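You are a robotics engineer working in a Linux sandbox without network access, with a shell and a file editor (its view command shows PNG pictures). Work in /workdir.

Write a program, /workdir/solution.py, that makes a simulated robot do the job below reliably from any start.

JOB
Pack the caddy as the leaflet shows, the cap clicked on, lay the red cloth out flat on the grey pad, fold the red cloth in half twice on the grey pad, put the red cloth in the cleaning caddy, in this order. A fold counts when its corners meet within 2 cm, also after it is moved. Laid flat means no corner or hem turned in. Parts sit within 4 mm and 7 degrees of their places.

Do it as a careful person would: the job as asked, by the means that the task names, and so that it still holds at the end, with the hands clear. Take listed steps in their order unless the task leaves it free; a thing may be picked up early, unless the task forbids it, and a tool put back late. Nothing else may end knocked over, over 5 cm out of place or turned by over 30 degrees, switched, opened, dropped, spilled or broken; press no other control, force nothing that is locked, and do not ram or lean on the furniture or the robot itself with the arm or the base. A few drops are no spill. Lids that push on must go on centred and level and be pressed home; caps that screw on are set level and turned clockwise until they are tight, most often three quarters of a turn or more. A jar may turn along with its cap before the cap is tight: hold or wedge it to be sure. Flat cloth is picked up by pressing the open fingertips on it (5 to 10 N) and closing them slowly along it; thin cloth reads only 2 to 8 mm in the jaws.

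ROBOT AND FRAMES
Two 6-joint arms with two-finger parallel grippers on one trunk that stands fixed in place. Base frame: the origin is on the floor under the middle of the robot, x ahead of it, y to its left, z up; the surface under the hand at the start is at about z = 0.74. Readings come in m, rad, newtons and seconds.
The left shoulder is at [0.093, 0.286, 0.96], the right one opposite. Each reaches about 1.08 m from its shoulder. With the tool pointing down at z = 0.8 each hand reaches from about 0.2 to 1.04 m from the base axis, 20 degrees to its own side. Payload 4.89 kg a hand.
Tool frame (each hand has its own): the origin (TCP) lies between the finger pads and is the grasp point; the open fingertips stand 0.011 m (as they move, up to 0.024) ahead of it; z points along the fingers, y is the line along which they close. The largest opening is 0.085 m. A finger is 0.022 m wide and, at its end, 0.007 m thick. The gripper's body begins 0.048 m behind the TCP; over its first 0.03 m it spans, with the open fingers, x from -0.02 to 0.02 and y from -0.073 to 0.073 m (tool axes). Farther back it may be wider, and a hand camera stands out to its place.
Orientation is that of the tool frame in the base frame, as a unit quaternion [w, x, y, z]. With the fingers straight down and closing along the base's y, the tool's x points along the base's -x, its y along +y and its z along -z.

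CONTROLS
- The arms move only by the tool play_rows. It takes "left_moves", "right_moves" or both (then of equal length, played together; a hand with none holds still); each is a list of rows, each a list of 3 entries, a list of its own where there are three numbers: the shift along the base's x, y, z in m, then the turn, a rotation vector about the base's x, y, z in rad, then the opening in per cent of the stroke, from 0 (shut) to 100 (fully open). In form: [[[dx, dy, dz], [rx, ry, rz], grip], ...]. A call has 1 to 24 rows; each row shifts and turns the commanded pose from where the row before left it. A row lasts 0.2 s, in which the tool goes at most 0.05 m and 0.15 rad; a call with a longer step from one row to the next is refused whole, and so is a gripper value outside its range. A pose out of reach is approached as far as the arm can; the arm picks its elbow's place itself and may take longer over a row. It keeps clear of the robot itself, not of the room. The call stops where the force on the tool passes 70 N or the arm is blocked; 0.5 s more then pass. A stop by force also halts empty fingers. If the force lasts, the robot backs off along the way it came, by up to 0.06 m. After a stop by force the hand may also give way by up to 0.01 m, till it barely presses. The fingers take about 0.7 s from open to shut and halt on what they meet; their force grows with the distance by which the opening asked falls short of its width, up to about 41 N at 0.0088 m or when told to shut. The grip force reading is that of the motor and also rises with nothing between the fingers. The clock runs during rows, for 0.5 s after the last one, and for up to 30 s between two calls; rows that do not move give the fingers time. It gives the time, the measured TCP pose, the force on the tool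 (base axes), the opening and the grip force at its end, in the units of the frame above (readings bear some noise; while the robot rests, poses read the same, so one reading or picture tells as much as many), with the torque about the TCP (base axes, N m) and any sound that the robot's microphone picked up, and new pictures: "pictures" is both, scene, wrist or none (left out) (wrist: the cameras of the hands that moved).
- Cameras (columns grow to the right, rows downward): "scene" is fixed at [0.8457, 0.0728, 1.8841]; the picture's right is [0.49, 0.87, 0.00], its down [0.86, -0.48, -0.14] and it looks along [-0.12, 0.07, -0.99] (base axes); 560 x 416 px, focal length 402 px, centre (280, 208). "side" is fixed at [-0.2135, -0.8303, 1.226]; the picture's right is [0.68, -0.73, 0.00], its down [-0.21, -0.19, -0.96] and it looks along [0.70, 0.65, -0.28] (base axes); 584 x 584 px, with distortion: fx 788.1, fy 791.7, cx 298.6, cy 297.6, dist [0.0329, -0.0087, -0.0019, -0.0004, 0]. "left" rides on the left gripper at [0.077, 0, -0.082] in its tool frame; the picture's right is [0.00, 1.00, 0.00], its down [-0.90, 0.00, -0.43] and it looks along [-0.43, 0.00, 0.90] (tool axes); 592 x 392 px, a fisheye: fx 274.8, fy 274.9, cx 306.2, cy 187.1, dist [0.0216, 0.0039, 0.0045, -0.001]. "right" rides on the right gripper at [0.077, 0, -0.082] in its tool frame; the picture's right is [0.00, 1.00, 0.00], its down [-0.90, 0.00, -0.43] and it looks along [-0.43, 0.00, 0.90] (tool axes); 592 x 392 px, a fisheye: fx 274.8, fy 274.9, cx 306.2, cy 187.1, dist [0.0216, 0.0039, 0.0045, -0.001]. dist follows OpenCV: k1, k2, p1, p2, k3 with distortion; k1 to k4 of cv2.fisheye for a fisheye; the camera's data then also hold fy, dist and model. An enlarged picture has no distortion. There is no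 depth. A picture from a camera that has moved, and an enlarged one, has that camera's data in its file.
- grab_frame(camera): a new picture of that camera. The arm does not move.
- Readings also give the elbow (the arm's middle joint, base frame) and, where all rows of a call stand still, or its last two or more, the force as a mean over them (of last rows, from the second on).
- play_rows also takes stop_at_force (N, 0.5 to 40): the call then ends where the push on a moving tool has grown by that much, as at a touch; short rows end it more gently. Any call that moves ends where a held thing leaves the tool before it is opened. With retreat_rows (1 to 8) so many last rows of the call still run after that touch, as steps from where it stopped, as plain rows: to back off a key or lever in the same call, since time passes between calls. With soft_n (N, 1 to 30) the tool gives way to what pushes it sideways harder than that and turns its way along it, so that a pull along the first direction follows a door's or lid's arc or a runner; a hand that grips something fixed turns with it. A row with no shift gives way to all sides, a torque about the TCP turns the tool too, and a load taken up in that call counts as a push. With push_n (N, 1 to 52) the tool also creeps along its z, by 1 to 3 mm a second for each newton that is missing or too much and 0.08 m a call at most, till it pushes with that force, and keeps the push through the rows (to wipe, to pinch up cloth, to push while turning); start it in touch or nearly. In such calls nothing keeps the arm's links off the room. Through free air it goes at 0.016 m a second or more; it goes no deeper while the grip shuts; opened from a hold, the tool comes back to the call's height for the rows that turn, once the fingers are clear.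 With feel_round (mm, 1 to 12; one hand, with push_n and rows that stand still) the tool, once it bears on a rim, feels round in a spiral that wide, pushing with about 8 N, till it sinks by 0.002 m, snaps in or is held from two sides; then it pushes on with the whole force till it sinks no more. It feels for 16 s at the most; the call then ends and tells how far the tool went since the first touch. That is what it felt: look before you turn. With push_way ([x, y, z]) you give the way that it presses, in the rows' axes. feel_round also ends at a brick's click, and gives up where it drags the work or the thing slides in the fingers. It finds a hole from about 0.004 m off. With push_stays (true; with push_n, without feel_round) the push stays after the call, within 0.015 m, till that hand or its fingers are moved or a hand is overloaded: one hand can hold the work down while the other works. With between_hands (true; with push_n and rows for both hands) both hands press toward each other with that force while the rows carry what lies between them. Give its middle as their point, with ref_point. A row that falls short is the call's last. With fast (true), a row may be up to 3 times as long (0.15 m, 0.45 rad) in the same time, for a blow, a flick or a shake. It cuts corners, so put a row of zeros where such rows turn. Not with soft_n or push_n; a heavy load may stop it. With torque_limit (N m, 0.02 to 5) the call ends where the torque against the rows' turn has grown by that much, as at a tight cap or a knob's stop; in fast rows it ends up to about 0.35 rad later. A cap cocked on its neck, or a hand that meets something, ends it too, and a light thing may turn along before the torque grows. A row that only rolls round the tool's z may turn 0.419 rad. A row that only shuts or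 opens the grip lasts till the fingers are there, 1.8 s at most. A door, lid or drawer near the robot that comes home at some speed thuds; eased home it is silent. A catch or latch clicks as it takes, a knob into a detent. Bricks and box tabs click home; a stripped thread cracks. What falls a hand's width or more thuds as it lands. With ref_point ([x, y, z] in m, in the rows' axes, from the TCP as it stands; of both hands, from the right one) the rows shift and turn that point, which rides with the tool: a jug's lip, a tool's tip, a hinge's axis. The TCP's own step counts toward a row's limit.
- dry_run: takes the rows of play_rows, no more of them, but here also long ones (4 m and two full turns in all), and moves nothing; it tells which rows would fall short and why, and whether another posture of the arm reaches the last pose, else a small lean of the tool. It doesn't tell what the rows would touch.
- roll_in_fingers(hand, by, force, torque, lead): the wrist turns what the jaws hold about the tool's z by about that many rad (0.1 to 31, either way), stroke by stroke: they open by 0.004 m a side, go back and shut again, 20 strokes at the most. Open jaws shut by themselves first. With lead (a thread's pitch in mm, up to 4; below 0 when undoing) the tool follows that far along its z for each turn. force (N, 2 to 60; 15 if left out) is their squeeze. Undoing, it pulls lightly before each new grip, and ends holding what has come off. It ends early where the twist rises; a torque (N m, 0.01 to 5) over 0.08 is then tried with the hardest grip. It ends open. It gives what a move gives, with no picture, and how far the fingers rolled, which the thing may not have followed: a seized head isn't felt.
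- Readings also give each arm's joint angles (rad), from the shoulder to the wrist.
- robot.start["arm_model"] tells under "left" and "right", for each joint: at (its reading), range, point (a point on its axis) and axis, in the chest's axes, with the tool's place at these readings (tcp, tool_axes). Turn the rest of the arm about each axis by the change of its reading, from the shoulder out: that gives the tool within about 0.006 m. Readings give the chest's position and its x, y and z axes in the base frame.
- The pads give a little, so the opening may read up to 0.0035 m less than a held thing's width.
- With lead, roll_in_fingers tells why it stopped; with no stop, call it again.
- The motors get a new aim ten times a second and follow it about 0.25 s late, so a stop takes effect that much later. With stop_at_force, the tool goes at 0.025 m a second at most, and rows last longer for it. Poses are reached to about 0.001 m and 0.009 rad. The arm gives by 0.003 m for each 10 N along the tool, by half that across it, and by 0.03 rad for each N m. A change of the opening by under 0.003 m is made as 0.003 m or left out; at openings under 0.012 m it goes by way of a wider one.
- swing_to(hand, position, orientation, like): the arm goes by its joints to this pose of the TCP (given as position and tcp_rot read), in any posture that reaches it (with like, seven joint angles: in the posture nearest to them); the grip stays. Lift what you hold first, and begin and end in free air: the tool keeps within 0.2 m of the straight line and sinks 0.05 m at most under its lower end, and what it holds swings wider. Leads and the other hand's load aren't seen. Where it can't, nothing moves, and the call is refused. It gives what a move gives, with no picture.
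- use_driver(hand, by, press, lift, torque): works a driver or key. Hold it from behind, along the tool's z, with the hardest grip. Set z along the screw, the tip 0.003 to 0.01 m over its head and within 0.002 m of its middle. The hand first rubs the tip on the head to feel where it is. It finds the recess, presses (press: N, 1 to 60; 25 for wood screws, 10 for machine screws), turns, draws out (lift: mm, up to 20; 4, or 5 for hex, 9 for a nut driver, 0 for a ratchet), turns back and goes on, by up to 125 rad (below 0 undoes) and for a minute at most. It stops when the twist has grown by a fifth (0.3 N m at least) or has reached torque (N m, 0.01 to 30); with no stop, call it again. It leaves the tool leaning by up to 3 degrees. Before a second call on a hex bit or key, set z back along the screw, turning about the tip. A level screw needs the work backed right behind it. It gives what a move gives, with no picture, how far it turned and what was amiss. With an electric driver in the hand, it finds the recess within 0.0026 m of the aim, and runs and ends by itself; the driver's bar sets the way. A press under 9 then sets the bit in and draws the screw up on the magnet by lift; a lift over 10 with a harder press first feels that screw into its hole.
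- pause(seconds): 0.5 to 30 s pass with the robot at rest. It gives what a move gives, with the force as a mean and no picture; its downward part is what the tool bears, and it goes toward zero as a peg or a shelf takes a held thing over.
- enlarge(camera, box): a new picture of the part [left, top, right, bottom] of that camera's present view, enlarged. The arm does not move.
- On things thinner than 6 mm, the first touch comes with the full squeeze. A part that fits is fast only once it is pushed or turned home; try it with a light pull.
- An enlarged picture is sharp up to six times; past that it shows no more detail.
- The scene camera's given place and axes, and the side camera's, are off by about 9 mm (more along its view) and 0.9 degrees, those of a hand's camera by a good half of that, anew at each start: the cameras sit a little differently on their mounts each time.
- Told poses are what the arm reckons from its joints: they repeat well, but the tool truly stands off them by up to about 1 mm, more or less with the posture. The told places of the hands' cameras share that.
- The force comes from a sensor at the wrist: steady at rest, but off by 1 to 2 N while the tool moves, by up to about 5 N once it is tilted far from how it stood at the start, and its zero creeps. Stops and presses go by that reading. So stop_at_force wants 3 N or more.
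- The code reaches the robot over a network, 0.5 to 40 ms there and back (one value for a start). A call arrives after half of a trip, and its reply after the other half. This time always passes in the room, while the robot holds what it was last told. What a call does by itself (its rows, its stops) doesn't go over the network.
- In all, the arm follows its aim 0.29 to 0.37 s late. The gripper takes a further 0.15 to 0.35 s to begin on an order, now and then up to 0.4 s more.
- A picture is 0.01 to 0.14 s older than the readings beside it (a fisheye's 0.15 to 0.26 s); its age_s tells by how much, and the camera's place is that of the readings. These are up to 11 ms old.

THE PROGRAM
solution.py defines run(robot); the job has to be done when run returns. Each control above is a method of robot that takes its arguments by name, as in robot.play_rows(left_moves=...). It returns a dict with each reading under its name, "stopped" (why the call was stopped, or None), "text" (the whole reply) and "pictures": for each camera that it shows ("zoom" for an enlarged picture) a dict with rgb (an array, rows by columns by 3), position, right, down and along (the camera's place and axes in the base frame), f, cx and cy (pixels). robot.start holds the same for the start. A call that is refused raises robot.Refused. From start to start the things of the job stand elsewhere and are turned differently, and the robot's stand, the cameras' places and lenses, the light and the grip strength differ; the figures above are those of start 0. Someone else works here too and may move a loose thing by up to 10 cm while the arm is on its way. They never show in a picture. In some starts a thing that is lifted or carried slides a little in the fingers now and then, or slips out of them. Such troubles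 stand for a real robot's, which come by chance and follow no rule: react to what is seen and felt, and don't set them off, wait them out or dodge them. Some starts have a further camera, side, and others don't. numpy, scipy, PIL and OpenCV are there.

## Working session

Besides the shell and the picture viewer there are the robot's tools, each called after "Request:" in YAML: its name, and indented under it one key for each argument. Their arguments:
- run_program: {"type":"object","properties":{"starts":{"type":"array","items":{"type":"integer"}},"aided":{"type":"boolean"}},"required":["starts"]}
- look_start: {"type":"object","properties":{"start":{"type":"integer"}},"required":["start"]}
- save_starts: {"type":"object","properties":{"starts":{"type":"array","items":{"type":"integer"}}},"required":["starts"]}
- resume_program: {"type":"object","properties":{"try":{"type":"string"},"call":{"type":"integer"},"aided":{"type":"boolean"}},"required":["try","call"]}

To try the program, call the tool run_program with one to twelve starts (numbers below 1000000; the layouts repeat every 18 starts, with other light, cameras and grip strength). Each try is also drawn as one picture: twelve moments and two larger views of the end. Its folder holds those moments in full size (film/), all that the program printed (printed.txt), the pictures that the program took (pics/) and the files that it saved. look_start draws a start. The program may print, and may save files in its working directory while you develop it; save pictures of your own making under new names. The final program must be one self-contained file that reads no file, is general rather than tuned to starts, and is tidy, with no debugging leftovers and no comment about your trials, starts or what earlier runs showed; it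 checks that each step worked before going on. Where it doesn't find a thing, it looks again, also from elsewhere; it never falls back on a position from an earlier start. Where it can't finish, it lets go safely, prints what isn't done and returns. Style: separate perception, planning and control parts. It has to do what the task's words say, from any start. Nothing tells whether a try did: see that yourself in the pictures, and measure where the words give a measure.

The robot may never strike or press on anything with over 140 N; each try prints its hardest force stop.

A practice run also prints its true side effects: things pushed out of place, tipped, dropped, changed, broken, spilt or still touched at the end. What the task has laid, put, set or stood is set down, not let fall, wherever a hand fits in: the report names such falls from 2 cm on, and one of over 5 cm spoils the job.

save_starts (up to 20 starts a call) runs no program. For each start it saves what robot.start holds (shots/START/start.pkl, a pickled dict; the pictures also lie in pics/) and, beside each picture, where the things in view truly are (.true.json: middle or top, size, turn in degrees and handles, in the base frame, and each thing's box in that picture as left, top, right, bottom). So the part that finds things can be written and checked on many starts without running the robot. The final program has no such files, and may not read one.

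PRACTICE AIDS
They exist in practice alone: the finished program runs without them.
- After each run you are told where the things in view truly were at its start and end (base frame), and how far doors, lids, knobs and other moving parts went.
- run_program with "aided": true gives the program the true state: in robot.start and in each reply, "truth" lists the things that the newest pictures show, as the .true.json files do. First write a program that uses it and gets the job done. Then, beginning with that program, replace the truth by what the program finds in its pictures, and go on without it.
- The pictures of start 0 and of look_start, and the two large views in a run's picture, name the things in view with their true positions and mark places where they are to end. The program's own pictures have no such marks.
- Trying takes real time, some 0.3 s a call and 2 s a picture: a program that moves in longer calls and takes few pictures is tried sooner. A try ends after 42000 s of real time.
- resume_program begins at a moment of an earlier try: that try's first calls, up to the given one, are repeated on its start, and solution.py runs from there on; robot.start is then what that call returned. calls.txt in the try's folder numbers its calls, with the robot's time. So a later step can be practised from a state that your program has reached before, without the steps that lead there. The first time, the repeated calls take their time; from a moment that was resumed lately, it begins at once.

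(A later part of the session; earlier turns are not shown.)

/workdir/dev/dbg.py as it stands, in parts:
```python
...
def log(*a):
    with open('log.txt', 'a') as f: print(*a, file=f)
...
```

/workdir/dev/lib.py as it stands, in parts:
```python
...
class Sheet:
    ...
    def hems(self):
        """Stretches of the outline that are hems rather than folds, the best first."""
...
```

```bash
cd /workdir/runs; python3 - <<'EOF'
import re,glob,subprocess
files=[]
for n in (39,40,41,42,43,46,47,48,51,53):
    L=open(f'047_start{n}/log.txt').read().split('\n')
    for i,l in enumerate(L):
        if l.startswith('FOLD 1'):
            sh=[j for j in range(i) if L[j].startswith('SHEET')]
            a,b=sh[-2],sh[-1]
            print(n,l); 
            for j in (a,a+1,b,b+1): print('    ',re.sub(r' hems.*','',L[j]))
            print('    ',[x for x in L[a:b] if 'PLAN' in x][0][:230])
            print('    ',[x for x in L[a:b] if 'PINCHED' in x], [re.sub(r"\] 0\..*",']',x) for x in L[a:b] if 'SHOT down' in x])
EOF
```

```text
39 FOLD 1 pairs 01 6 12 294 23 8 30 292 02 299 13 286
     SHEET 9  area 1.003 true 0.99 [[632, 115, 745], [928, 108, 745], [924, -183, 745], [631, -177, 745]]
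       QUAD [[924, -183], [927, 111], [629, 118], [629, -178]] len [294. 298. 297. 295.] blunt [1. 4. 4. 2.] ragged 3
     SHEET 10  area 0.472 true 0.52 [[653, 127, 747], [650, 122, 745], [562, -158, 735], [565, -151, 736]]
       QUAD [[698, -199], [792, 83], [652, 131], [555, -158]] len [298. 147. 304. 149.] blunt [0. 2. 3. 0.] ragged 2
       PLAN cost 0.3 way [ 1.  -0.3  0. ]  l [0.778 0.097 0.746] yaw 1.57 lean 0.00 draw -0 -> [0.773 0.07  0.75 ] swing -0.31 lean 0.00 r [ 0.777 -0.164  0.746] yaw 1.57 lean 0.00 draw 0 -> [ 0.693 -0.179  0.75 ] swing -0.31 lean 0.00
     ["  PINCHED ['l gap 2.4 gf 30', 'r gap 2.4 gf 30']"] ['  SHOT down 0.51 [[652, 127, 747], [649, 121, 745], [562, -158, 734], [565, -152, 736]]']
40 FOLD 1 pairs 01 12 12 290 23 23 30 296 02 302 13 285
     SHEET 26  area 0.993 true 0.99 [[921, -132, 749], [630, -121, 745], [631, 168, 750], [924, 161, 758]]
       QUAD [[922, -130], [926, 162], [628, 167], [628, -127]] len [293. 297. 294. 294.] blunt [1. 2. 2. 6.] ragged 4
     SHEET 27  area 0.462 true 0.5 [[659, -151, 745], [653, -141, 747], [563, 135, 739], [574, 131, 719]]
       QUAD [[790, -103], [698, 178], [554, 132], [655, -151]] len [296. 151. 301. 144.] blunt [9. 0. 0. 3.] ragged 12
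       PLAN cost 0.3 way [1.  0.3 0. ]  l [0.777 0.148 0.746] yaw -1.58 lean 0.00 draw 0 -> [0.693 0.157 0.75 ] swing 0.32 lean 0.00 r [ 0.775 -0.112  0.746] yaw 1.57 lean 0.00 draw 0 -> [ 0.772 -0.089  0.75 ] swing 0.32 lean 0.00
     ["  PINCHED ['l gap 2.3 gf 26', 'r gap 2.3 gf 27']"] ['  SHOT down 0.5 [[659, -151, 745], [653, -141, 747], [563, 135, 739], [574, 131, 719]]']
40 FOLD 1 pairs 01 13 12 289 23 9 30 293 02 300 13 282
     SHEET 45  area 0.998 true 0.98 [[925, 162, 746], [632, 159, 749], [629, -128, 745], [919, -134, 745]]
       QUAD [[923, -134], [926, 162], [634, 164], [625, -131]] len [296. 292. 295. 298.] blunt [8. 1. 5. 5.] ragged 6
     SHEET 46  area 0.453 true 0.5 [[563, 133, 731], [566, 122, 737], [665, -149, 747], [658, -144, 750]]
       QUAD [[789, -104], [694, 178], [552, 133], [658, -153]] len [297. 148. 305. 139.] blunt [9. 0. 0. 7.] ragged 8
       PLAN cost 0.3 way [1.  0.3 0. ]  l [0.779 0.146 0.746] yaw -1.59 lean 0.00 draw -0 -> [0.693 0.159 0.75 ] swing 0.33 lean 0.00 r [ 0.775 -0.115  0.746] yaw 1.55 lean 0.00 draw -0 -> [ 0.772 -0.09   0.75 ] swing 0.33 lean 0.00
     ["  PINCHED ['l gap 2.3 gf 27', 'r gap 2.3 gf 27']"] ['  SHOT down 0.49 [[563, 133, 731], [566, 122, 736], [664, -150, 747], [658, -144, 751]]']
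41 FOLD 1 pairs 01 8 12 293 23 19 30 292 02 301 13 284
     SHEET 8  area 0.999 true 0.98 [[679, 65, 746], [975, 57, 745], [975, -233, 745], [682, -223, 755]]
       QUAD [[973, -234], [975, 60], [678, 70], [677, -225]] len [294. 297. 295. 296.] blunt [2. 3. 3. 7.] ragged 6
     SHEET 9  area 0.475 true 0.51 [[704, 81, 747], [701, 74, 745], [612, -205, 728], [615, -197, 745]]
       QUAD [[744, -246], [843, 35], [703, 85], [602, -203]] len [298. 148. 305. 148.] blunt [4. 3. 2. 0.] ragged 18
       PLAN cost 0.3 way [ 1.  -0.3  0. ]  l [0.826 0.048 0.746] yaw 1.57 lean 0.00 draw -0 -> [0.823 0.02  0.75 ] swing -0.31 lean 0.00 r [ 0.825 -0.213  0.746] yaw 1.57 lean 0.00 draw 0 -> [ 0.742 -0.227  0.75 ] swing -0.31 lean 0.00
     ["  PINCHED ['l gap 2.8 gf 7', 'r gap 2.8 gf 9']"] ['  SHOT down 0.5 [[704, 81, 747], [701, 74, 745], [612, -204, 727], [615, -197, 745]]']
41 FOLD 1 pairs 01 3 12 291 23 4 30 291 02 294 13 289
     SHEET 20  area 0.999 true 1.0 [[972, 59, 745], [682, 63, 747], [674, -227, 748], [965, -230, 745]]
       QUAD [[971, -231], [974, 60], [680, 71], [672, -227]] len [291. 295. 298. 299.] blunt [7. 3. 6. 2.] ragged 5
     SHEET 21  area 0.463 true 0.5 [[702, 75, 748], [703, 72, 749], [611, -204, 734], [614, -202, 733]]
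       QUAD [[742, -245], [841, 34], [701, 79], [603, -202]] len [296. 147. 298. 145.] blunt [0. 1. 2. 0.] ragged 4
       PLAN cost 0.3 way [ 1.  -0.3  0. ]  l [0.826 0.049 0.746] yaw 1.55 lean 0.00 draw 0 -> [0.823 0.021 0.75 ] swing -0.30 lean 0.00 r [ 0.822 -0.212  0.746] yaw 1.55 lean 0.00 draw -0 -> [ 0.742 -0.227  0.75 ] swing -0.30 lean 0.00
     ["  PINCHED ['l gap 2.8 gf 6', 'r gap 2.3 gf 39']"] ['  SHOT down 0.49 [[702, 75, 748], [703, 72, 749], [611, -204, 734], [614, -203, 733]]']
42 FOLD 1 pairs 01 296 12 7 23 294 30 3 02 296 13 294
     SHEET 11  area 1.007 true 1.0 [[972, 62, 748], [971, -232, 745], [679, -233, 751], [677, 59, 746]]
       QUAD [[974, -233], [975, 61], [678, 61], [675, -235]] len [293. 297. 296. 299.] blunt [4. 0. 3. 5.] ragged 4
     SHEET 12  area 0.482 true 0.51 [[701, 79, 745], [615, -204, 730], [615, -204, 737], [701, 77, 747]]
       QUAD [[748, -248], [841, 34], [699, 80], [606, -204]] len [297. 150. 299. 149.] blunt [0. 1. 2. 0.] ragged 2
       PLAN cost 0.3 way [ 1.  -0.3  0. ]  l [0.826 0.044 0.746] yaw 1.57 lean 0.00 draw -0 -> [0.823 0.02  0.75 ] swing -0.31 lean 0.00 r [ 0.825 -0.217  0.746] yaw 1.57 lean 0.00 draw 0 -> [ 0.743 -0.228  0.75 ] swing -0.31 lean 0.00
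     ["  PINCHED ['l gap 2.9 gf 4', 'r gap 2.4 gf 45']"] ['  SHOT down 0.5 [[701, 79, 745], [615, -203, 730], [614, -204, 737], [701, 77, 747]]']
42 FOLD 1 pairs 01 293 12 8 23 284 30 19 02 299 13 278
     SHEET 46  area 1.008 true 1.0 [[970, -236, 745], [961, 54, 764], [677, 61, 745], [684, -224, 745]]
       QUAD [[970, -237], [971, 58], [674, 63], [672, -235]] len [295. 296. 298. 298.] blunt [ 1.  3.  4. 12.] ragged 8
     SHEET 47  area 0.481 true 0.51 [[614, -205, 726], [700, 74, 745], [705, 79, 748], [626, -194, 736]]
       QUAD [[749, -249], [840, 35], [702, 80], [602, -204]] len [299. 146. 301. 154.] blunt [0. 3. 4. 0.] ragged 3
       PLAN cost 0.3 way [ 1.  -0.3  0. ]  l [0.822 0.043 0.746] yaw 1.57 lean 0.00 draw -0 -> [0.823 0.021 0.75 ] swing -0.31 lean 0.00 r [ 0.821 -0.219  0.746] yaw 1.57 lean 0.00 draw 0 -> [ 0.742 -0.229  0.75 ] swing -0.31 lean 0.00
     ["  PINCHED ['l gap 2.9 gf 5', 'r gap 2.9 gf 10']"] ['  SHOT down 0.5 [[614, -205, 726], [700, 74, 745], [705, 79, 748], [626, -194, 736]]']
43 FOLD 1 pairs 01 294 12 8 23 292 30 6 02 298 13 288
     SHEET 11  area 1.007 true 0.98 [[631, -132, 746], [629, 162, 746], [922, 163, 745], [926, -127, 745]]
       QUAD [[928, -127], [928, 166], [630, 165], [632, -133]] len [293. 298. 298. 297.] blunt [2. 6. 3. 2.] ragged 4
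     SHEET 12  area 0.475 true 0.51 [[653, -149, 752], [565, 131, 731], [569, 136, 726], [650, -144, 750]]
       QUAD [[794, -103], [700, 179], [557, 137], [654, -152]] len [297. 149. 304. 148.] blunt [2. 0. 0. 2.] ragged 1
       PLAN cost 0.3 way [1.  0.3 0. ]  l [0.779 0.148 0.746] yaw -1.57 lean 0.00 draw -0 -> [0.693 0.159 0.75 ] swing 0.31 lean 0.00 r [ 0.78  -0.113  0.746] yaw 1.57 lean 0.00 draw 0 -> [ 0.773 -0.09   0.75 ] swing 0.31 lean 0.00
     ["  PINCHED ['l gap 2.9 gf 6', 'r gap 2.9 gf 5']"] ['  SHOT down 0.5 [[653, -149, 752], [565, 131, 731], [569, 136, 726], [650, -144, 750]]']
43 FOLD 1 pairs 01 23 12 281 23 5 30 296 02 300 13 277
     SHEET 45  area 1.009 true 1.0 [[635, -135, 747], [919, -122, 745], [927, 162, 745], [634, 161, 746]]
       QUAD [[933, -133], [931, 163], [636, 162], [636, -136]] len [297. 295. 299. 297.] blunt [12.  4.  2.  2.] ragged 8
     SHEET 46  area 0.472 true 0.51 [[653, -150, 751], [658, -128, 751], [564, 136, 733], [563, 132, 736]]
       QUAD [[794, -104], [698, 178], [557, 135], [654, -151]] len [297. 147. 303. 148.] blunt [2. 0. 0. 1.] ragged 2
       PLAN cost 0.3 way [1.  0.3 0. ]  l [0.784 0.146 0.746] yaw -1.57 lean 0.00 draw -0 -> [0.693 0.16  0.75 ] swing 0.31 lean 0.00 r [ 0.784 -0.118  0.746] yaw 1.57 lean 0.00 draw 0 -> [ 0.773 -0.091  0.75 ] swing 0.31 lean 0.00
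     ["  PINCHED ['l gap 2.9 gf 6', 'r gap 2.9 gf 6']"] ['  SHOT down 0.5 [[653, -150, 751], [657, -129, 751], [564, 136, 733], [563, 132, 736]]']
46 FOLD 1 pairs 01 22 12 293 23 10 30 292 02 301 13 284
     SHEET 11  area 0.984 true 0.97 [[630, 166, 750], [919, 157, 754], [921, -135, 749], [627, -119, 745]]
       QUAD [[924, -135], [922, 155], [629, 169], [627, -124]] len [290. 293. 293. 297.] blunt [4. 0. 2. 5.] ragged 5
     SHEET 12  area 0.473 true 0.51 [[563, 140, 741], [572, 133, 722], [651, -148, 745], [648, -139, 748]]
       QUAD [[787, -102], [699, 177], [552, 140], [648, -147]] len [293. 151. 302. 147.] blunt [0. 0. 0. 1.] ragged 2
       PLAN cost 0.3 way [1.  0.3 0. ]  l [0.776 0.145 0.746] yaw -1.57 lean 0.00 draw 0 -> [0.694 0.157 0.75 ] swing 0.31 lean 0.00 r [ 0.775 -0.113  0.746] yaw 1.57 lean 0.00 draw 0 -> [ 0.772 -0.089  0.75 ] swing 0.31 lean 0.00
     ["  PINCHED ['l gap 2.9 gf 3', 'r gap 2.9 gf 4']"] ['  SHOT down 0.51 [[563, 140, 740], [573, 133, 722], [650, -148, 745], [647, -140, 748]]']
46 FOLD 1 pairs 01 5 12 296 23 9 30 292 02 301 13 288
     SHEET 36  area 0.988 true 0.98 [[635, 167, 751], [924, 155, 745], [920, -137, 745], [626, -122, 745]]
       QUAD [[925, -137], [924, 153], [633, 169], [628, -128]] len [290. 291. 297. 297.] blunt [6. 1. 3. 6.] ragged 5
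     SHEET 37  area 0.474 true 0.51 [[565, 141, 742], [564, 136, 742], [651, -147, 748], [648, -139, 748]]
       QUAD [[788, -102], [700, 178], [554, 142], [647, -147]] len [293. 150. 303. 148.] blunt [1. 0. 0. 3.] ragged 2
       PLAN cost 0.3 way [1.  0.3 0. ]  l [0.778 0.144 0.746] yaw -1.58 lean 0.00 draw 0 -> [0.694 0.158 0.75 ] swing 0.31 lean 0.00 r [ 0.776 -0.116  0.746] yaw 1.56 lean 0.00 draw 0 -> [ 0.772 -0.09   0.75 ] swing 0.31 lean 0.00
     ["  PINCHED ['l gap 2.9 gf 3', 'r gap 2.9 gf 4']"] ['  SHOT down 0.51 [[564, 141, 742], [564, 136, 742], [651, -147, 748], [648, -139, 748]]']
47 FOLD 1 pairs 01 294 12 9 23 292 30 13 02 300 13 286
     SHEET 25  area 0.995 true 0.98 [[927, 212, 748], [919, -81, 745], [629, -78, 754], [631, 211, 747]]
       QUAD [[923, -79], [926, 213], [632, 214], [625, -81]] len [292. 294. 296. 298.] blunt [6. 0. 4. 5.] ragged 5
     SHEET 26  area 0.475 true 0.51 [[564, 185, 725], [651, -95, 748], [656, -99, 754], [565, 178, 736]]
       QUAD [[792, -54], [698, 228], [555, 185], [652, -101]] len [297. 149. 302. 148.] blunt [2. 0. 0. 4.] ragged 4
       PLAN cost 0.3 way [1.  0.3 0. ]  l [0.778 0.197 0.746] yaw -1.59 lean 0.00 draw -0 -> [0.693 0.208 0.75 ] swing 0.33 lean 0.00 r [ 0.774 -0.063  0.746] yaw 1.56 lean 0.00 draw 0 -> [ 0.773 -0.039  0.75 ] swing 0.33 lean 0.00
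     ["  PINCHED ['l gap 2.8 gf 4', 'r gap 2.8 gf 4']"] ['  SHOT down 0.5 [[564, 185, 725], [651, -95, 748], [656, -99, 754], [565, 178, 736]]']
48 FOLD 1 pairs 01 294 12 11 23 279 30 23 02 295 13 279
     SHEET 43  area 0.995 true 0.98 [[923, 116, 745], [923, -179, 748], [632, -177, 751], [630, 101, 761]]
       QUAD [[924, -181], [928, 116], [630, 112], [628, -178]] len [297. 298. 290. 295.] blunt [2. 5. 9. 3.] ragged 8
     SHEET 44  area 0.476 true 0.51 [[655, 128, 751], [570, -152, 720], [568, -153, 731], [650, 111, 765]]
       QUAD [[696, -198], [794, 82], [653, 130], [555, -151]] len [297. 149. 298. 149.] blunt [0. 1. 4. 0.] ragged 3
       PLAN cost 0.3 way [ 0.9 -0.3  0. ]  l [0.779 0.097 0.745] yaw 1.56 lean 0.00 draw 0 -> [0.774 0.069 0.749] swing -0.31 lean 0.00 r [ 0.776 -0.163  0.745] yaw 1.56 lean 0.00 draw -0 -> [ 0.693 -0.178  0.749] swing -0.31 lean 0.00
     ["  PINCHED ['l gap 2.3 gf 26', 'r gap 2.3 gf 25']"] ['  SHOT down 0.5 [[655, 128, 751], [570, -152, 720], [568, -153, 731], [650, 111, 765]]']
51 FOLD 1 pairs 01 19 12 292 23 4 30 292 02 294 13 290
     SHEET 18  area 1.010 true 0.99 [[632, -279, 751], [927, -274, 752], [923, 18, 745], [629, 11, 745]]
       QUAD [[927, -278], [926, 16], [629, 14], [629, -285]] len [294. 298. 298. 299.] blunt [1. 3. 3. 7.] ragged 5
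     SHEET 19  area 0.479 true 0.51 [[565, -252, 732], [576, -252, 717], [651, 29, 748], [652, 26, 750]]
       QUAD [[697, -300], [791, -17], [650, 28], [555, -256]] len [298. 148. 299. 149.] blunt [0. 1. 2. 0.] ragged 2
       PLAN cost 0.3 way [ 1.  -0.3  0. ]  l [ 0.777 -0.002  0.746] yaw 1.57 lean 0.00 draw 0 -> [ 0.773 -0.03   0.75 ] swing -0.31 lean 0.00 r [ 0.778 -0.264  0.746] yaw 1.57 lean 0.00 draw -0 -> [ 0.693 -0.279  0.75 ] swing -0.31 lea
     ["  PINCHED ['l gap 2.4 gf 38', 'r gap 2.4 gf 38']"] ['  SHOT down 0.5 [[565, -252, 732], [576, -252, 717], [651, 29, 748], [652, 26, 749]]']
53 FOLD 1 pairs 01 293 12 4 23 294 30 2 02 296 13 291
     SHEET 11  area 1.011 true 0.99 [[679, -182, 745], [679, 112, 745], [974, 115, 751], [973, -178, 745]]
       QUAD [[975, -181], [976, 114], [679, 115], [677, -183]] len [294. 297. 298. 299.] blunt [4. 1. 3. 3.] ragged 3
     SHEET 12  area 0.466 true 0.51 [[618, -154, 725], [703, 126, 747], [702, 129, 745], [619, -152, 724]]
       QUAD [[744, -197], [845, 83], [702, 129], [606, -154]] len [297. 150. 298. 145.] blunt [0. 3. 1. 0.] ragged 3
       PLAN cost 0.3 way [ 1.  -0.3  0. ]  l [0.827 0.098 0.746] yaw 1.57 lean 0.00 draw -0 -> [0.824 0.071 0.75 ] swing -0.31 lean 0.00 r [ 0.826 -0.165  0.746] yaw 1.57 lean 0.00 draw 0 -> [ 0.743 -0.178  0.75 ] swing -0.31 lean 0.00
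     ["  PINCHED ['l gap 2.8 gf 7', 'r gap 2.4 gf 18']"] ['  SHOT down 0.5 [[618, -154, 725], [704, 126, 747], [703, 129, 745], [620, -152, 724]]']
```

```bash
cd /workdir/dev; wc -l src/*.py; cat src/00_head.py src/10_geom.py
```

```text
    31 src/00_head.py
   114 src/10_geom.py
   189 src/20_camera.py
   138 src/25_edges.py
   181 src/30_fixtures.py
   264 src/35_parts.py
   214 src/40_cloth.py
   125 src/50_kin.py
   125 src/55_room.py
   173 src/57_grasps.py
   464 src/60_holds.py
   145 src/70_ctl.py
   313 src/72_survey.py
   229 src/75_pack.py
   347 src/80_fold.py
    68 src/90_job.py
  3120 total
"""Pack the cleaning caddy, then spread, fold and stow the red cloth."""

import copy
import functools
import heapq
import itertools
import math

import cv2
import numpy as np
from scipy import ndimage
from scipy.spatial import ConvexHull
from scipy.spatial.distance import cdist
from scipy.spatial.transform import Rotation

HANDS = ("left", "right")
SIDES = {"left": 1.0, "right": -1.0}
STROKE = 0.085
UP = np.array([0.0, 0.0, 1.0])


class Trouble(Exception):
    """A step cannot go on as planned."""


class Stopped(Trouble):
    """The robot ended a motion early."""


class Hopeless(Exception):
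    """A step cannot be done, and trying again would not help."""
# ======================================================================================
# Geometry
# ======================================================================================

def unit(v):
    v = np.asarray(v, float)
    return v / max(np.linalg.norm(v), 1e-12)


def turn(vector):
    """Rotation matrix of a rotation vector."""
    return cv2.Rodrigues(np.asarray(vector, float))[0]


def turn_between(a, b):
    """Rotation vector, in base axes, that takes orientation a to orientation b."""
    return Rotation.from_matrix(b @ a.T).as_rotvec()


def wrap(angle, period=2 * math.pi):
    return (angle + period / 2) % period - period / 2


def heading(angle):
    return np.array([math.cos(angle), math.sin(angle), 0.0])


def bearing(v):
    return math.atan2(v[1], v[0])


def at_height(point, z):
    return np.array([point[0], point[1], z], float)


def brick(x, y, z):
    return list(itertools.product(x, y, z))


def tool_axes(yaw=0.0, lean=0.0):
    """Fingers down and closing across the heading yaw, leaning toward it by lean."""
    return turn(UP * yaw) @ turn([0.0, -lean, 0.0]) @ np.diag([-1.0, 1.0, -1.0])


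class Pose:
    """A position p and an orientation R."""

    def __init__(self, p, R=None):
        self.p = np.array(p, float)
        self.R = np.eye(3) if R is None else np.array(R, float)

    def __matmul__(self, other):
        return Pose(self.p + self.R @ other.p, self.R @ other.R)

    def inverse(self):
        return Pose(-self.R.T @ self.p, self.R.T)

    def apply(self, points):
        return np.asarray(points, float) @ self.R.T + self.p

    def shifted(self, shift):
        return Pose(self.p + shift, self.R)

    def raised(self, height):
        return self.shifted(UP * height)

    def nudged(self, change):
        """Shifted by change[:3] and turned by change[3:], both in the parent's axes."""
        return Pose(self.p + change[:3], turn(change[3:6]) @ self.R)

    def toward(self, other, part):
        return Pose(self.p + part * (other.p - self.p),
                    turn(part * turn_between(self.R, other.R)) @ self.R)


class Box:
    """An obstacle; a round one is a cylinder about its own z."""

    def __init__(self, pose, size, is_round=False):
        self.pose, self.half, self.round = pose, np.array(size, float) / 2, is_round


class Boxes:
    """Several boxes, stacked so that many points are tested at once."""

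    def __init__(self, boxes):
        self.p = np.reshape([b.pose.p for b in boxes], (-1, 3))
        self.R = np.reshape([b.pose.R for b in boxes], (-1, 3, 3))
        self.half = np.reshape([b.half for b in boxes], (-1, 3))
        self.round = np.array([b.round for b in boxes], bool)

    def local(self, points):
        return (np.reshape(points, (1, -1, 3)) - self.p[:, None]) @ self.R

    def distances(self, points):
        """From each point to the nearest box; below zero inside."""
        local = np.abs(self.local(points))
        local[self.round, :, 0] = np.linalg.norm(local[self.round, :, :2], axis=-1)
        local[self.round, :, 1] = 0.0
        beyond = local - self.half[:, None]
        return (np.linalg.norm(np.maximum(beyond, 0), axis=-1)
                + np.minimum(beyond.max(-1), 0)).min(0, initial=1.0)

    def gap(self, balls):
        return float((self.distances(balls[:, :3]) - balls[:, 3]).min())

    def hide(self, eye, points):
        """Which of the points lie inside a box, or behind one as seen from the eye."""
        start = self.local(eye)
        way = self.local(points) - start
        way[np.abs(way) < 1e-9] = 1e-9
        a, b = ((side * self.half[:, None] - start) / way for side in (1, -1))
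        enters, leaves = np.minimum(a, b).max(-1), np.maximum(a, b).min(-1)
        return ((enters < np.minimum(leaves, 1.0)) & (leaves > 0)).any(0)
```

```bash
cd /workdir/dev; cat src/50_kin.py src/55_room.py
```

```text
# ======================================================================================
# Planning: what the arms reach and what they would touch
# ======================================================================================

def finger_reach(gap):
    """How far the fingertips stand ahead of the TCP at this opening."""
    return 0.024 - 0.013 * (min(gap, STROKE) / STROKE) ** 2.4


@functools.lru_cache(maxsize=64)
def hand_balls(gap):
    """Balls (x, y, z, radius) that fill the gripper and its camera, in tool axes."""
    tip, side = finger_reach(gap), gap / 2
    balls = [(0.0, 0.0, z, 0.041) for z in (-0.095, -0.13, -0.17, -0.21, -0.25)]
    balls += [(0.084, 0.0, -0.095, 0.024), (0.055, 0.0, -0.11, 0.014), (-0.04, 0.0, -0.085, 0.02),
              (0.0, 0.0, -0.068, 0.022)]
    for y in (1, -1):
        for x in (0.006, -0.006):
            balls += [(x, y * (side + 0.004), tip - back, 0.005) for back in (0.005, 0.014)]
        balls += [(0.0, y * (side + 0.007), tip - 0.03, 0.012),
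                  (0.0, y * (side + 0.014), tip - 0.05, 0.017),
                  (0.0, y * (0.034 + side * 0.5), -0.055, 0.02),
                  (0.0, y * 0.048, -0.08, 0.022)]
    return np.array(balls)


def placed_balls(tool, gap):
    balls = hand_balls(round(gap, 3))
    return np.column_stack([tool.apply(balls[:, :3]), balls[:, 3]])


def ball_gap(a, b):
    """The least free distance between two sets of balls."""
    if not len(a) or not len(b):
        return 1.0
    return float((cdist(a[:, :3], b[:, :3]) - a[:, 3:] - b[:, 3]).min())


class ArmModel:
    """Closed-form posture of one arm for a tool pose, with the elbow up."""

    def __init__(self, model, chest):
        point, axis = np.array(model["point"]), np.array(model["axis"])
        across = unit(axis[1])
        in_plane = np.eye(3) - np.outer(across, across)
        self.base = chest + point[0]
        self.offset = (point[5] - point[0]) @ across
        self.upper = np.linalg.norm(in_plane @ (point[3] - point[1]))
        self.fore = np.linalg.norm(in_plane @ (point[4] - point[3]))
        self.link = abs((point[6] - point[5]) @ unit(axis[5]))
        self.hand = abs((np.array(model["tcp"]) - point[5]) @ unit(axis[6]))
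        self.roll_limit = model["range"][6][1]

    def wrist(self, pose):
        """The wrist's place, its link's direction, the axis across the arm, the forearm's end."""
        ax, ay, az = pose.R[:, 2]
        wrist = pose.p - self.hand * pose.R[:, 2] - self.base
        radius = max(math.hypot(wrist[0], wrist[1]), abs(self.offset) + 1e-3)
        swing = bearing(wrist) - math.asin(self.offset / radius)
        cx, cy = -math.sin(swing), math.cos(swing)
        link = np.array([-az * cy, az * cx, ax * cy - ay * cx])
        across = np.array([cx, cy, 0.0])
        return wrist, link, across, wrist - self.link * unit(link) - self.offset * across

    def posture(self, pose):
        """Spare length of the arm (m), roll of the wrist, its bend off the singular pose."""
        _, link, _, joint = self.wrist(pose)
        roll = math.atan2(link @ pose.R[:, 1], -link @ pose.R[:, 0])
        return self.upper + self.fore - np.linalg.norm(joint), roll, np.linalg.norm(link)

    def roll(self, pose):
        return self.posture(pose)[1]

    def reaches(self, pose, spare=0.012):
        left, roll, bend = self.posture(pose)
        return spare < left < 0.55 and abs(roll) < self.roll_limit - 0.05 and bend > 0.35

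    def balls(self, pose, gap):
        """Balls that fill the hand, the wrist and the arm."""
        wrist, link, across, joint = self.wrist(pose)
        link = unit(link)
        span = min(np.linalg.norm(joint), self.upper + self.fore - 1e-6)
        along = (span ** 2 + self.upper ** 2 - self.fore ** 2) / (2 * span)
        elbow = unit(joint) * along + np.cross(unit(joint), across) * math.sqrt(
            max(self.upper ** 2 - along ** 2, 0.0))
        inward = self.offset * across
        bend = wrist - self.link * link
        links = ((wrist, bend - 0.02 * link, 0.042, 4), (bend, joint - 0.15 * inward, 0.042, 5),
                 (joint, elbow, 0.045, 9), (elbow, elbow + inward * 1.1, 0.062, 4),
                 (elbow + inward, inward, 0.06, 7))
        parts = [np.column_stack([np.linspace(a, b, n) + self.base, np.full(n, r)])
                 for a, b, r, n in links]
        return np.vstack([placed_balls(pose, gap)] + parts)

    def rolled(self, point, along, roll):
        """The pose at this point, with the fingers along this direction and the wrist at this roll."""
        link = unit(self.wrist(Pose(point, np.column_stack([along] * 3)))[1])
        x = -math.cos(roll) * link - math.sin(roll) * np.cross(along, link)
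        return Pose(point, np.column_stack([x, np.cross(along, x), along]))

    def drawn_in(self, pose, least=0.0):
        """The pose, shifted toward the arm's base by that much or as far as it takes to reach it."""
        spare, roll, _ = self.posture(pose)
        if spare > 0.006 and not least:
            return pose
        inward = unit(at_height(self.base - pose.p, 0.0))
        for shift in np.arange(least, 0.5, 0.01):
            near = self.rolled(pose.p + shift * inward, pose.R[:, 2], roll)
            if self.posture(near)[0] > 0.006:
                break
        return near

    def outward(self, point):
        """The heading in which the hand points when the arm stretches to this point."""
        away = np.asarray(point)[:2] - self.base[:2]
        return bearing(away) - 0.5 * math.asin(self.offset / np.linalg.norm(away))

    def easy_pose(self, point, yaw=None, least=0.0, spare=0.02):
        """The most upright pose at this point that the arm reaches."""
        yaw = self.outward(point) if yaw is None else yaw
        for lean in np.arange(least, 1.45, 0.03):
            pose = Pose(point, tool_axes(yaw, lean))
            if self.reaches(pose, spare):
                return pose
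        return None
SLIDE = 0.03


class Room:
    """What stands where, as far as it is known."""

    SEATS = {part: Pose(socket + UP * (middle - Caddy.SOCKET_DEPTH), turn(UP * math.pi / 2))
             for part, socket, middle in ((BOTTLE, Caddy.ROUND_SOCKET, 0.063),
                                          (CAP, Caddy.ROUND_SOCKET, 0.116),
                                          (ERASER, Caddy.WIDE_SOCKET, 0.0425),
                                          (BRUSH, Caddy.SMALL_SOCKET, 0.0675))}

    def __init__(self):
        self.pad = self.caddy = self.leaflet = self.heap = self.outline = None
        self.brink = 0.5  # how far before the pad's middle the table ends
        self.loose = {}
        self.packed = set()

    @property
    def table(self):
        return self.pad.p[2] - Pad.THICKNESS

    def slab(self, top):
        """A box for the table, from its near edge on and up to this height over the pad."""
        return Box(self.pad @ Pose([1.0 - self.brink, 0.0, top - 0.4]), (2.0, 4.0, 0.8))

    def seat(self, part):
        return self.caddy @ self.SEATS[part]

    def level_at(self, points):
        """Height of the table, the pad or the caddy under the points."""
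        level = np.where((np.abs(self.pad.inverse().apply(points)[..., :2]) < Pad.SIDE / 2).all(-1),
                         self.pad.p[2], self.table)
        if self.caddy is None:
            return level
        local = self.caddy.inverse().apply(points)[..., :2]
        floor = np.where(local[..., 0] > Caddy.SIZE[0] / 2 - Caddy.BLOCK, Caddy.HEIGHT, Caddy.FLOOR)
        return np.where((np.abs(local) < np.array(Caddy.SIZE) / 2).all(-1), self.table + floor, level)

    def part_boxes(self, without=None):
        poses = {**self.loose, **{part: self.seat(part) for part in self.packed}}
        return [box for part, pose in poses.items() if part is not without
                for box in part.boxes(pose)]

    def boxes(self, without=None, cloth=True):
        """All that stands up from the table."""
        return (self.part_boxes(without) + ([] if self.caddy is None else Caddy.boxes(self.caddy))
                + [box for box in (self.leaflet, self.heap if cloth else None) if box is not None])


def glide(arm, a, b):
    """Close poses from a to b, along which the wrist stays inside its range."""
    tilt = np.cross(a.R[:, 2], b.R[:, 2])
    tilt = unit(tilt) * math.atan2(np.linalg.norm(tilt), a.R[:, 2] @ b.R[:, 2])
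    first, last = arm.roll(a), arm.roll(b)

    def between(count):
        return [arm.rolled(a.p + t * (b.p - a.p), turn(t * tilt) @ a.R[:, 2], first + t * (last - first))
                for t in np.arange(count + 1) / count]

    rough = between(8)
    swing = max(np.linalg.norm(turn_between(p.R, q.R)) for p, q in zip(rough, rough[1:])) * 8
    return between(max(1, math.ceil(np.linalg.norm(b.p - a.p) / 0.038), math.ceil(swing / 0.125)))[1:]


def plan_route(arm, start, goal, gap, room, other_arm, load=None):
    """A path from start to goal that keeps clear and low; load is (part, its pose in the tool)."""
    boxes = Boxes(room.boxes(without=load and load[0]) + [room.slab(0.0)])

    def clearance(pose):
        balls = arm.balls(pose, gap)
        if load:
            balls = np.vstack([balls, load[0].balls_at((pose @ load[1]).raised(-SLIDE / 2))])
        return min(boxes.gap(balls), ball_gap(balls, other_arm) - 0.01)

    def lifted(pose, height):
        return arm.drawn_in(Pose(at_height(pose.p, height), pose.R))

    def least_height(pose, margin):
        return next((z for z in np.arange(pose.p[2], 1.3, 0.015)
                     if clearance(lifted(pose, z)) > margin), np.inf)

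    def route(track, margin):
        """The track, raised over what is in its way."""
        needs = [min(margin, at_start + 0.25 * np.linalg.norm(q.p - start.p),
                     at_goal + 0.25 * np.linalg.norm(q.p - goal.p)) for q in track]
        heights = np.array([least_height(q, need) for q, need in zip(track, needs)])
        if not np.isfinite(heights).all():
            return None
        bumps = np.where(heights > [q.p[2] for q in track], heights, 0.0)
        apart = np.abs(np.subtract.outer(*[np.arange(len(track))] * 2))
        heights = np.maximum(heights, (bumps - 0.025 * np.maximum(apart - 1, 0)).max(1))
        path = [start] + [lifted(q, z) for q, z in zip(track, heights)] + [goal]
        needs = [at_start] + needs + [at_goal]
        for a, b, need in zip(path, path[1:], np.minimum(needs[:-1], needs[1:])):
            if not arm.reaches(b, 0.003) or clearance(a.toward(b, 0.5)) < min(need, 0.012) - 0.002:
                return None
        return [b for a, b in zip(path, path[1:])
                if np.linalg.norm(b.p - a.p) + np.abs(b.R - a.R).max() > 1e-4] or [goal]

    at_start, at_goal = clearance(start) - 0.002, clearance(goal) - 0.002
    direct = [start] + glide(arm, start, goal)
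    hubs = [arm.drawn_in(direct[len(direct) // 2], inward) for inward in (0.12, 0.25, -0.16)]
    tracks = [direct] + [[start] + glide(arm, start, hub) + glide(arm, hub, goal) for hub in hubs]
    for margin in (0.028, 0.012):
        routes = []
        for track in tracks:
            routes += filter(None, [route(track, margin)])
            if routes and not load:
                break
        if routes:
            return min(routes, key=lambda r: sum(q.p[2] - room.table for q in r))
    raise Trouble("no free way for the hand")


def plan_look(arm, mount, target, distance, room, yaws=(0.0, 0.6, -0.6, 1.2, -1.2), leans=None):
    """A pose from which the hand's camera looks at the target from this far; None if there is none."""
    boxes = Boxes(room.boxes())
    for lean in np.arange(-0.2, 0.9, 0.1) if leans is None else leans:
        for yaw in yaws:
            R = tool_axes(arm.outward(target) + yaw, lean)
            pose = Pose(target - R @ (distance * mount.R[:, 2] + mount.p), R)
            if arm.reaches(pose, 0.02) and boxes.gap(arm.balls(pose, STROKE)) > 0.035:
                return pose
    return None
```

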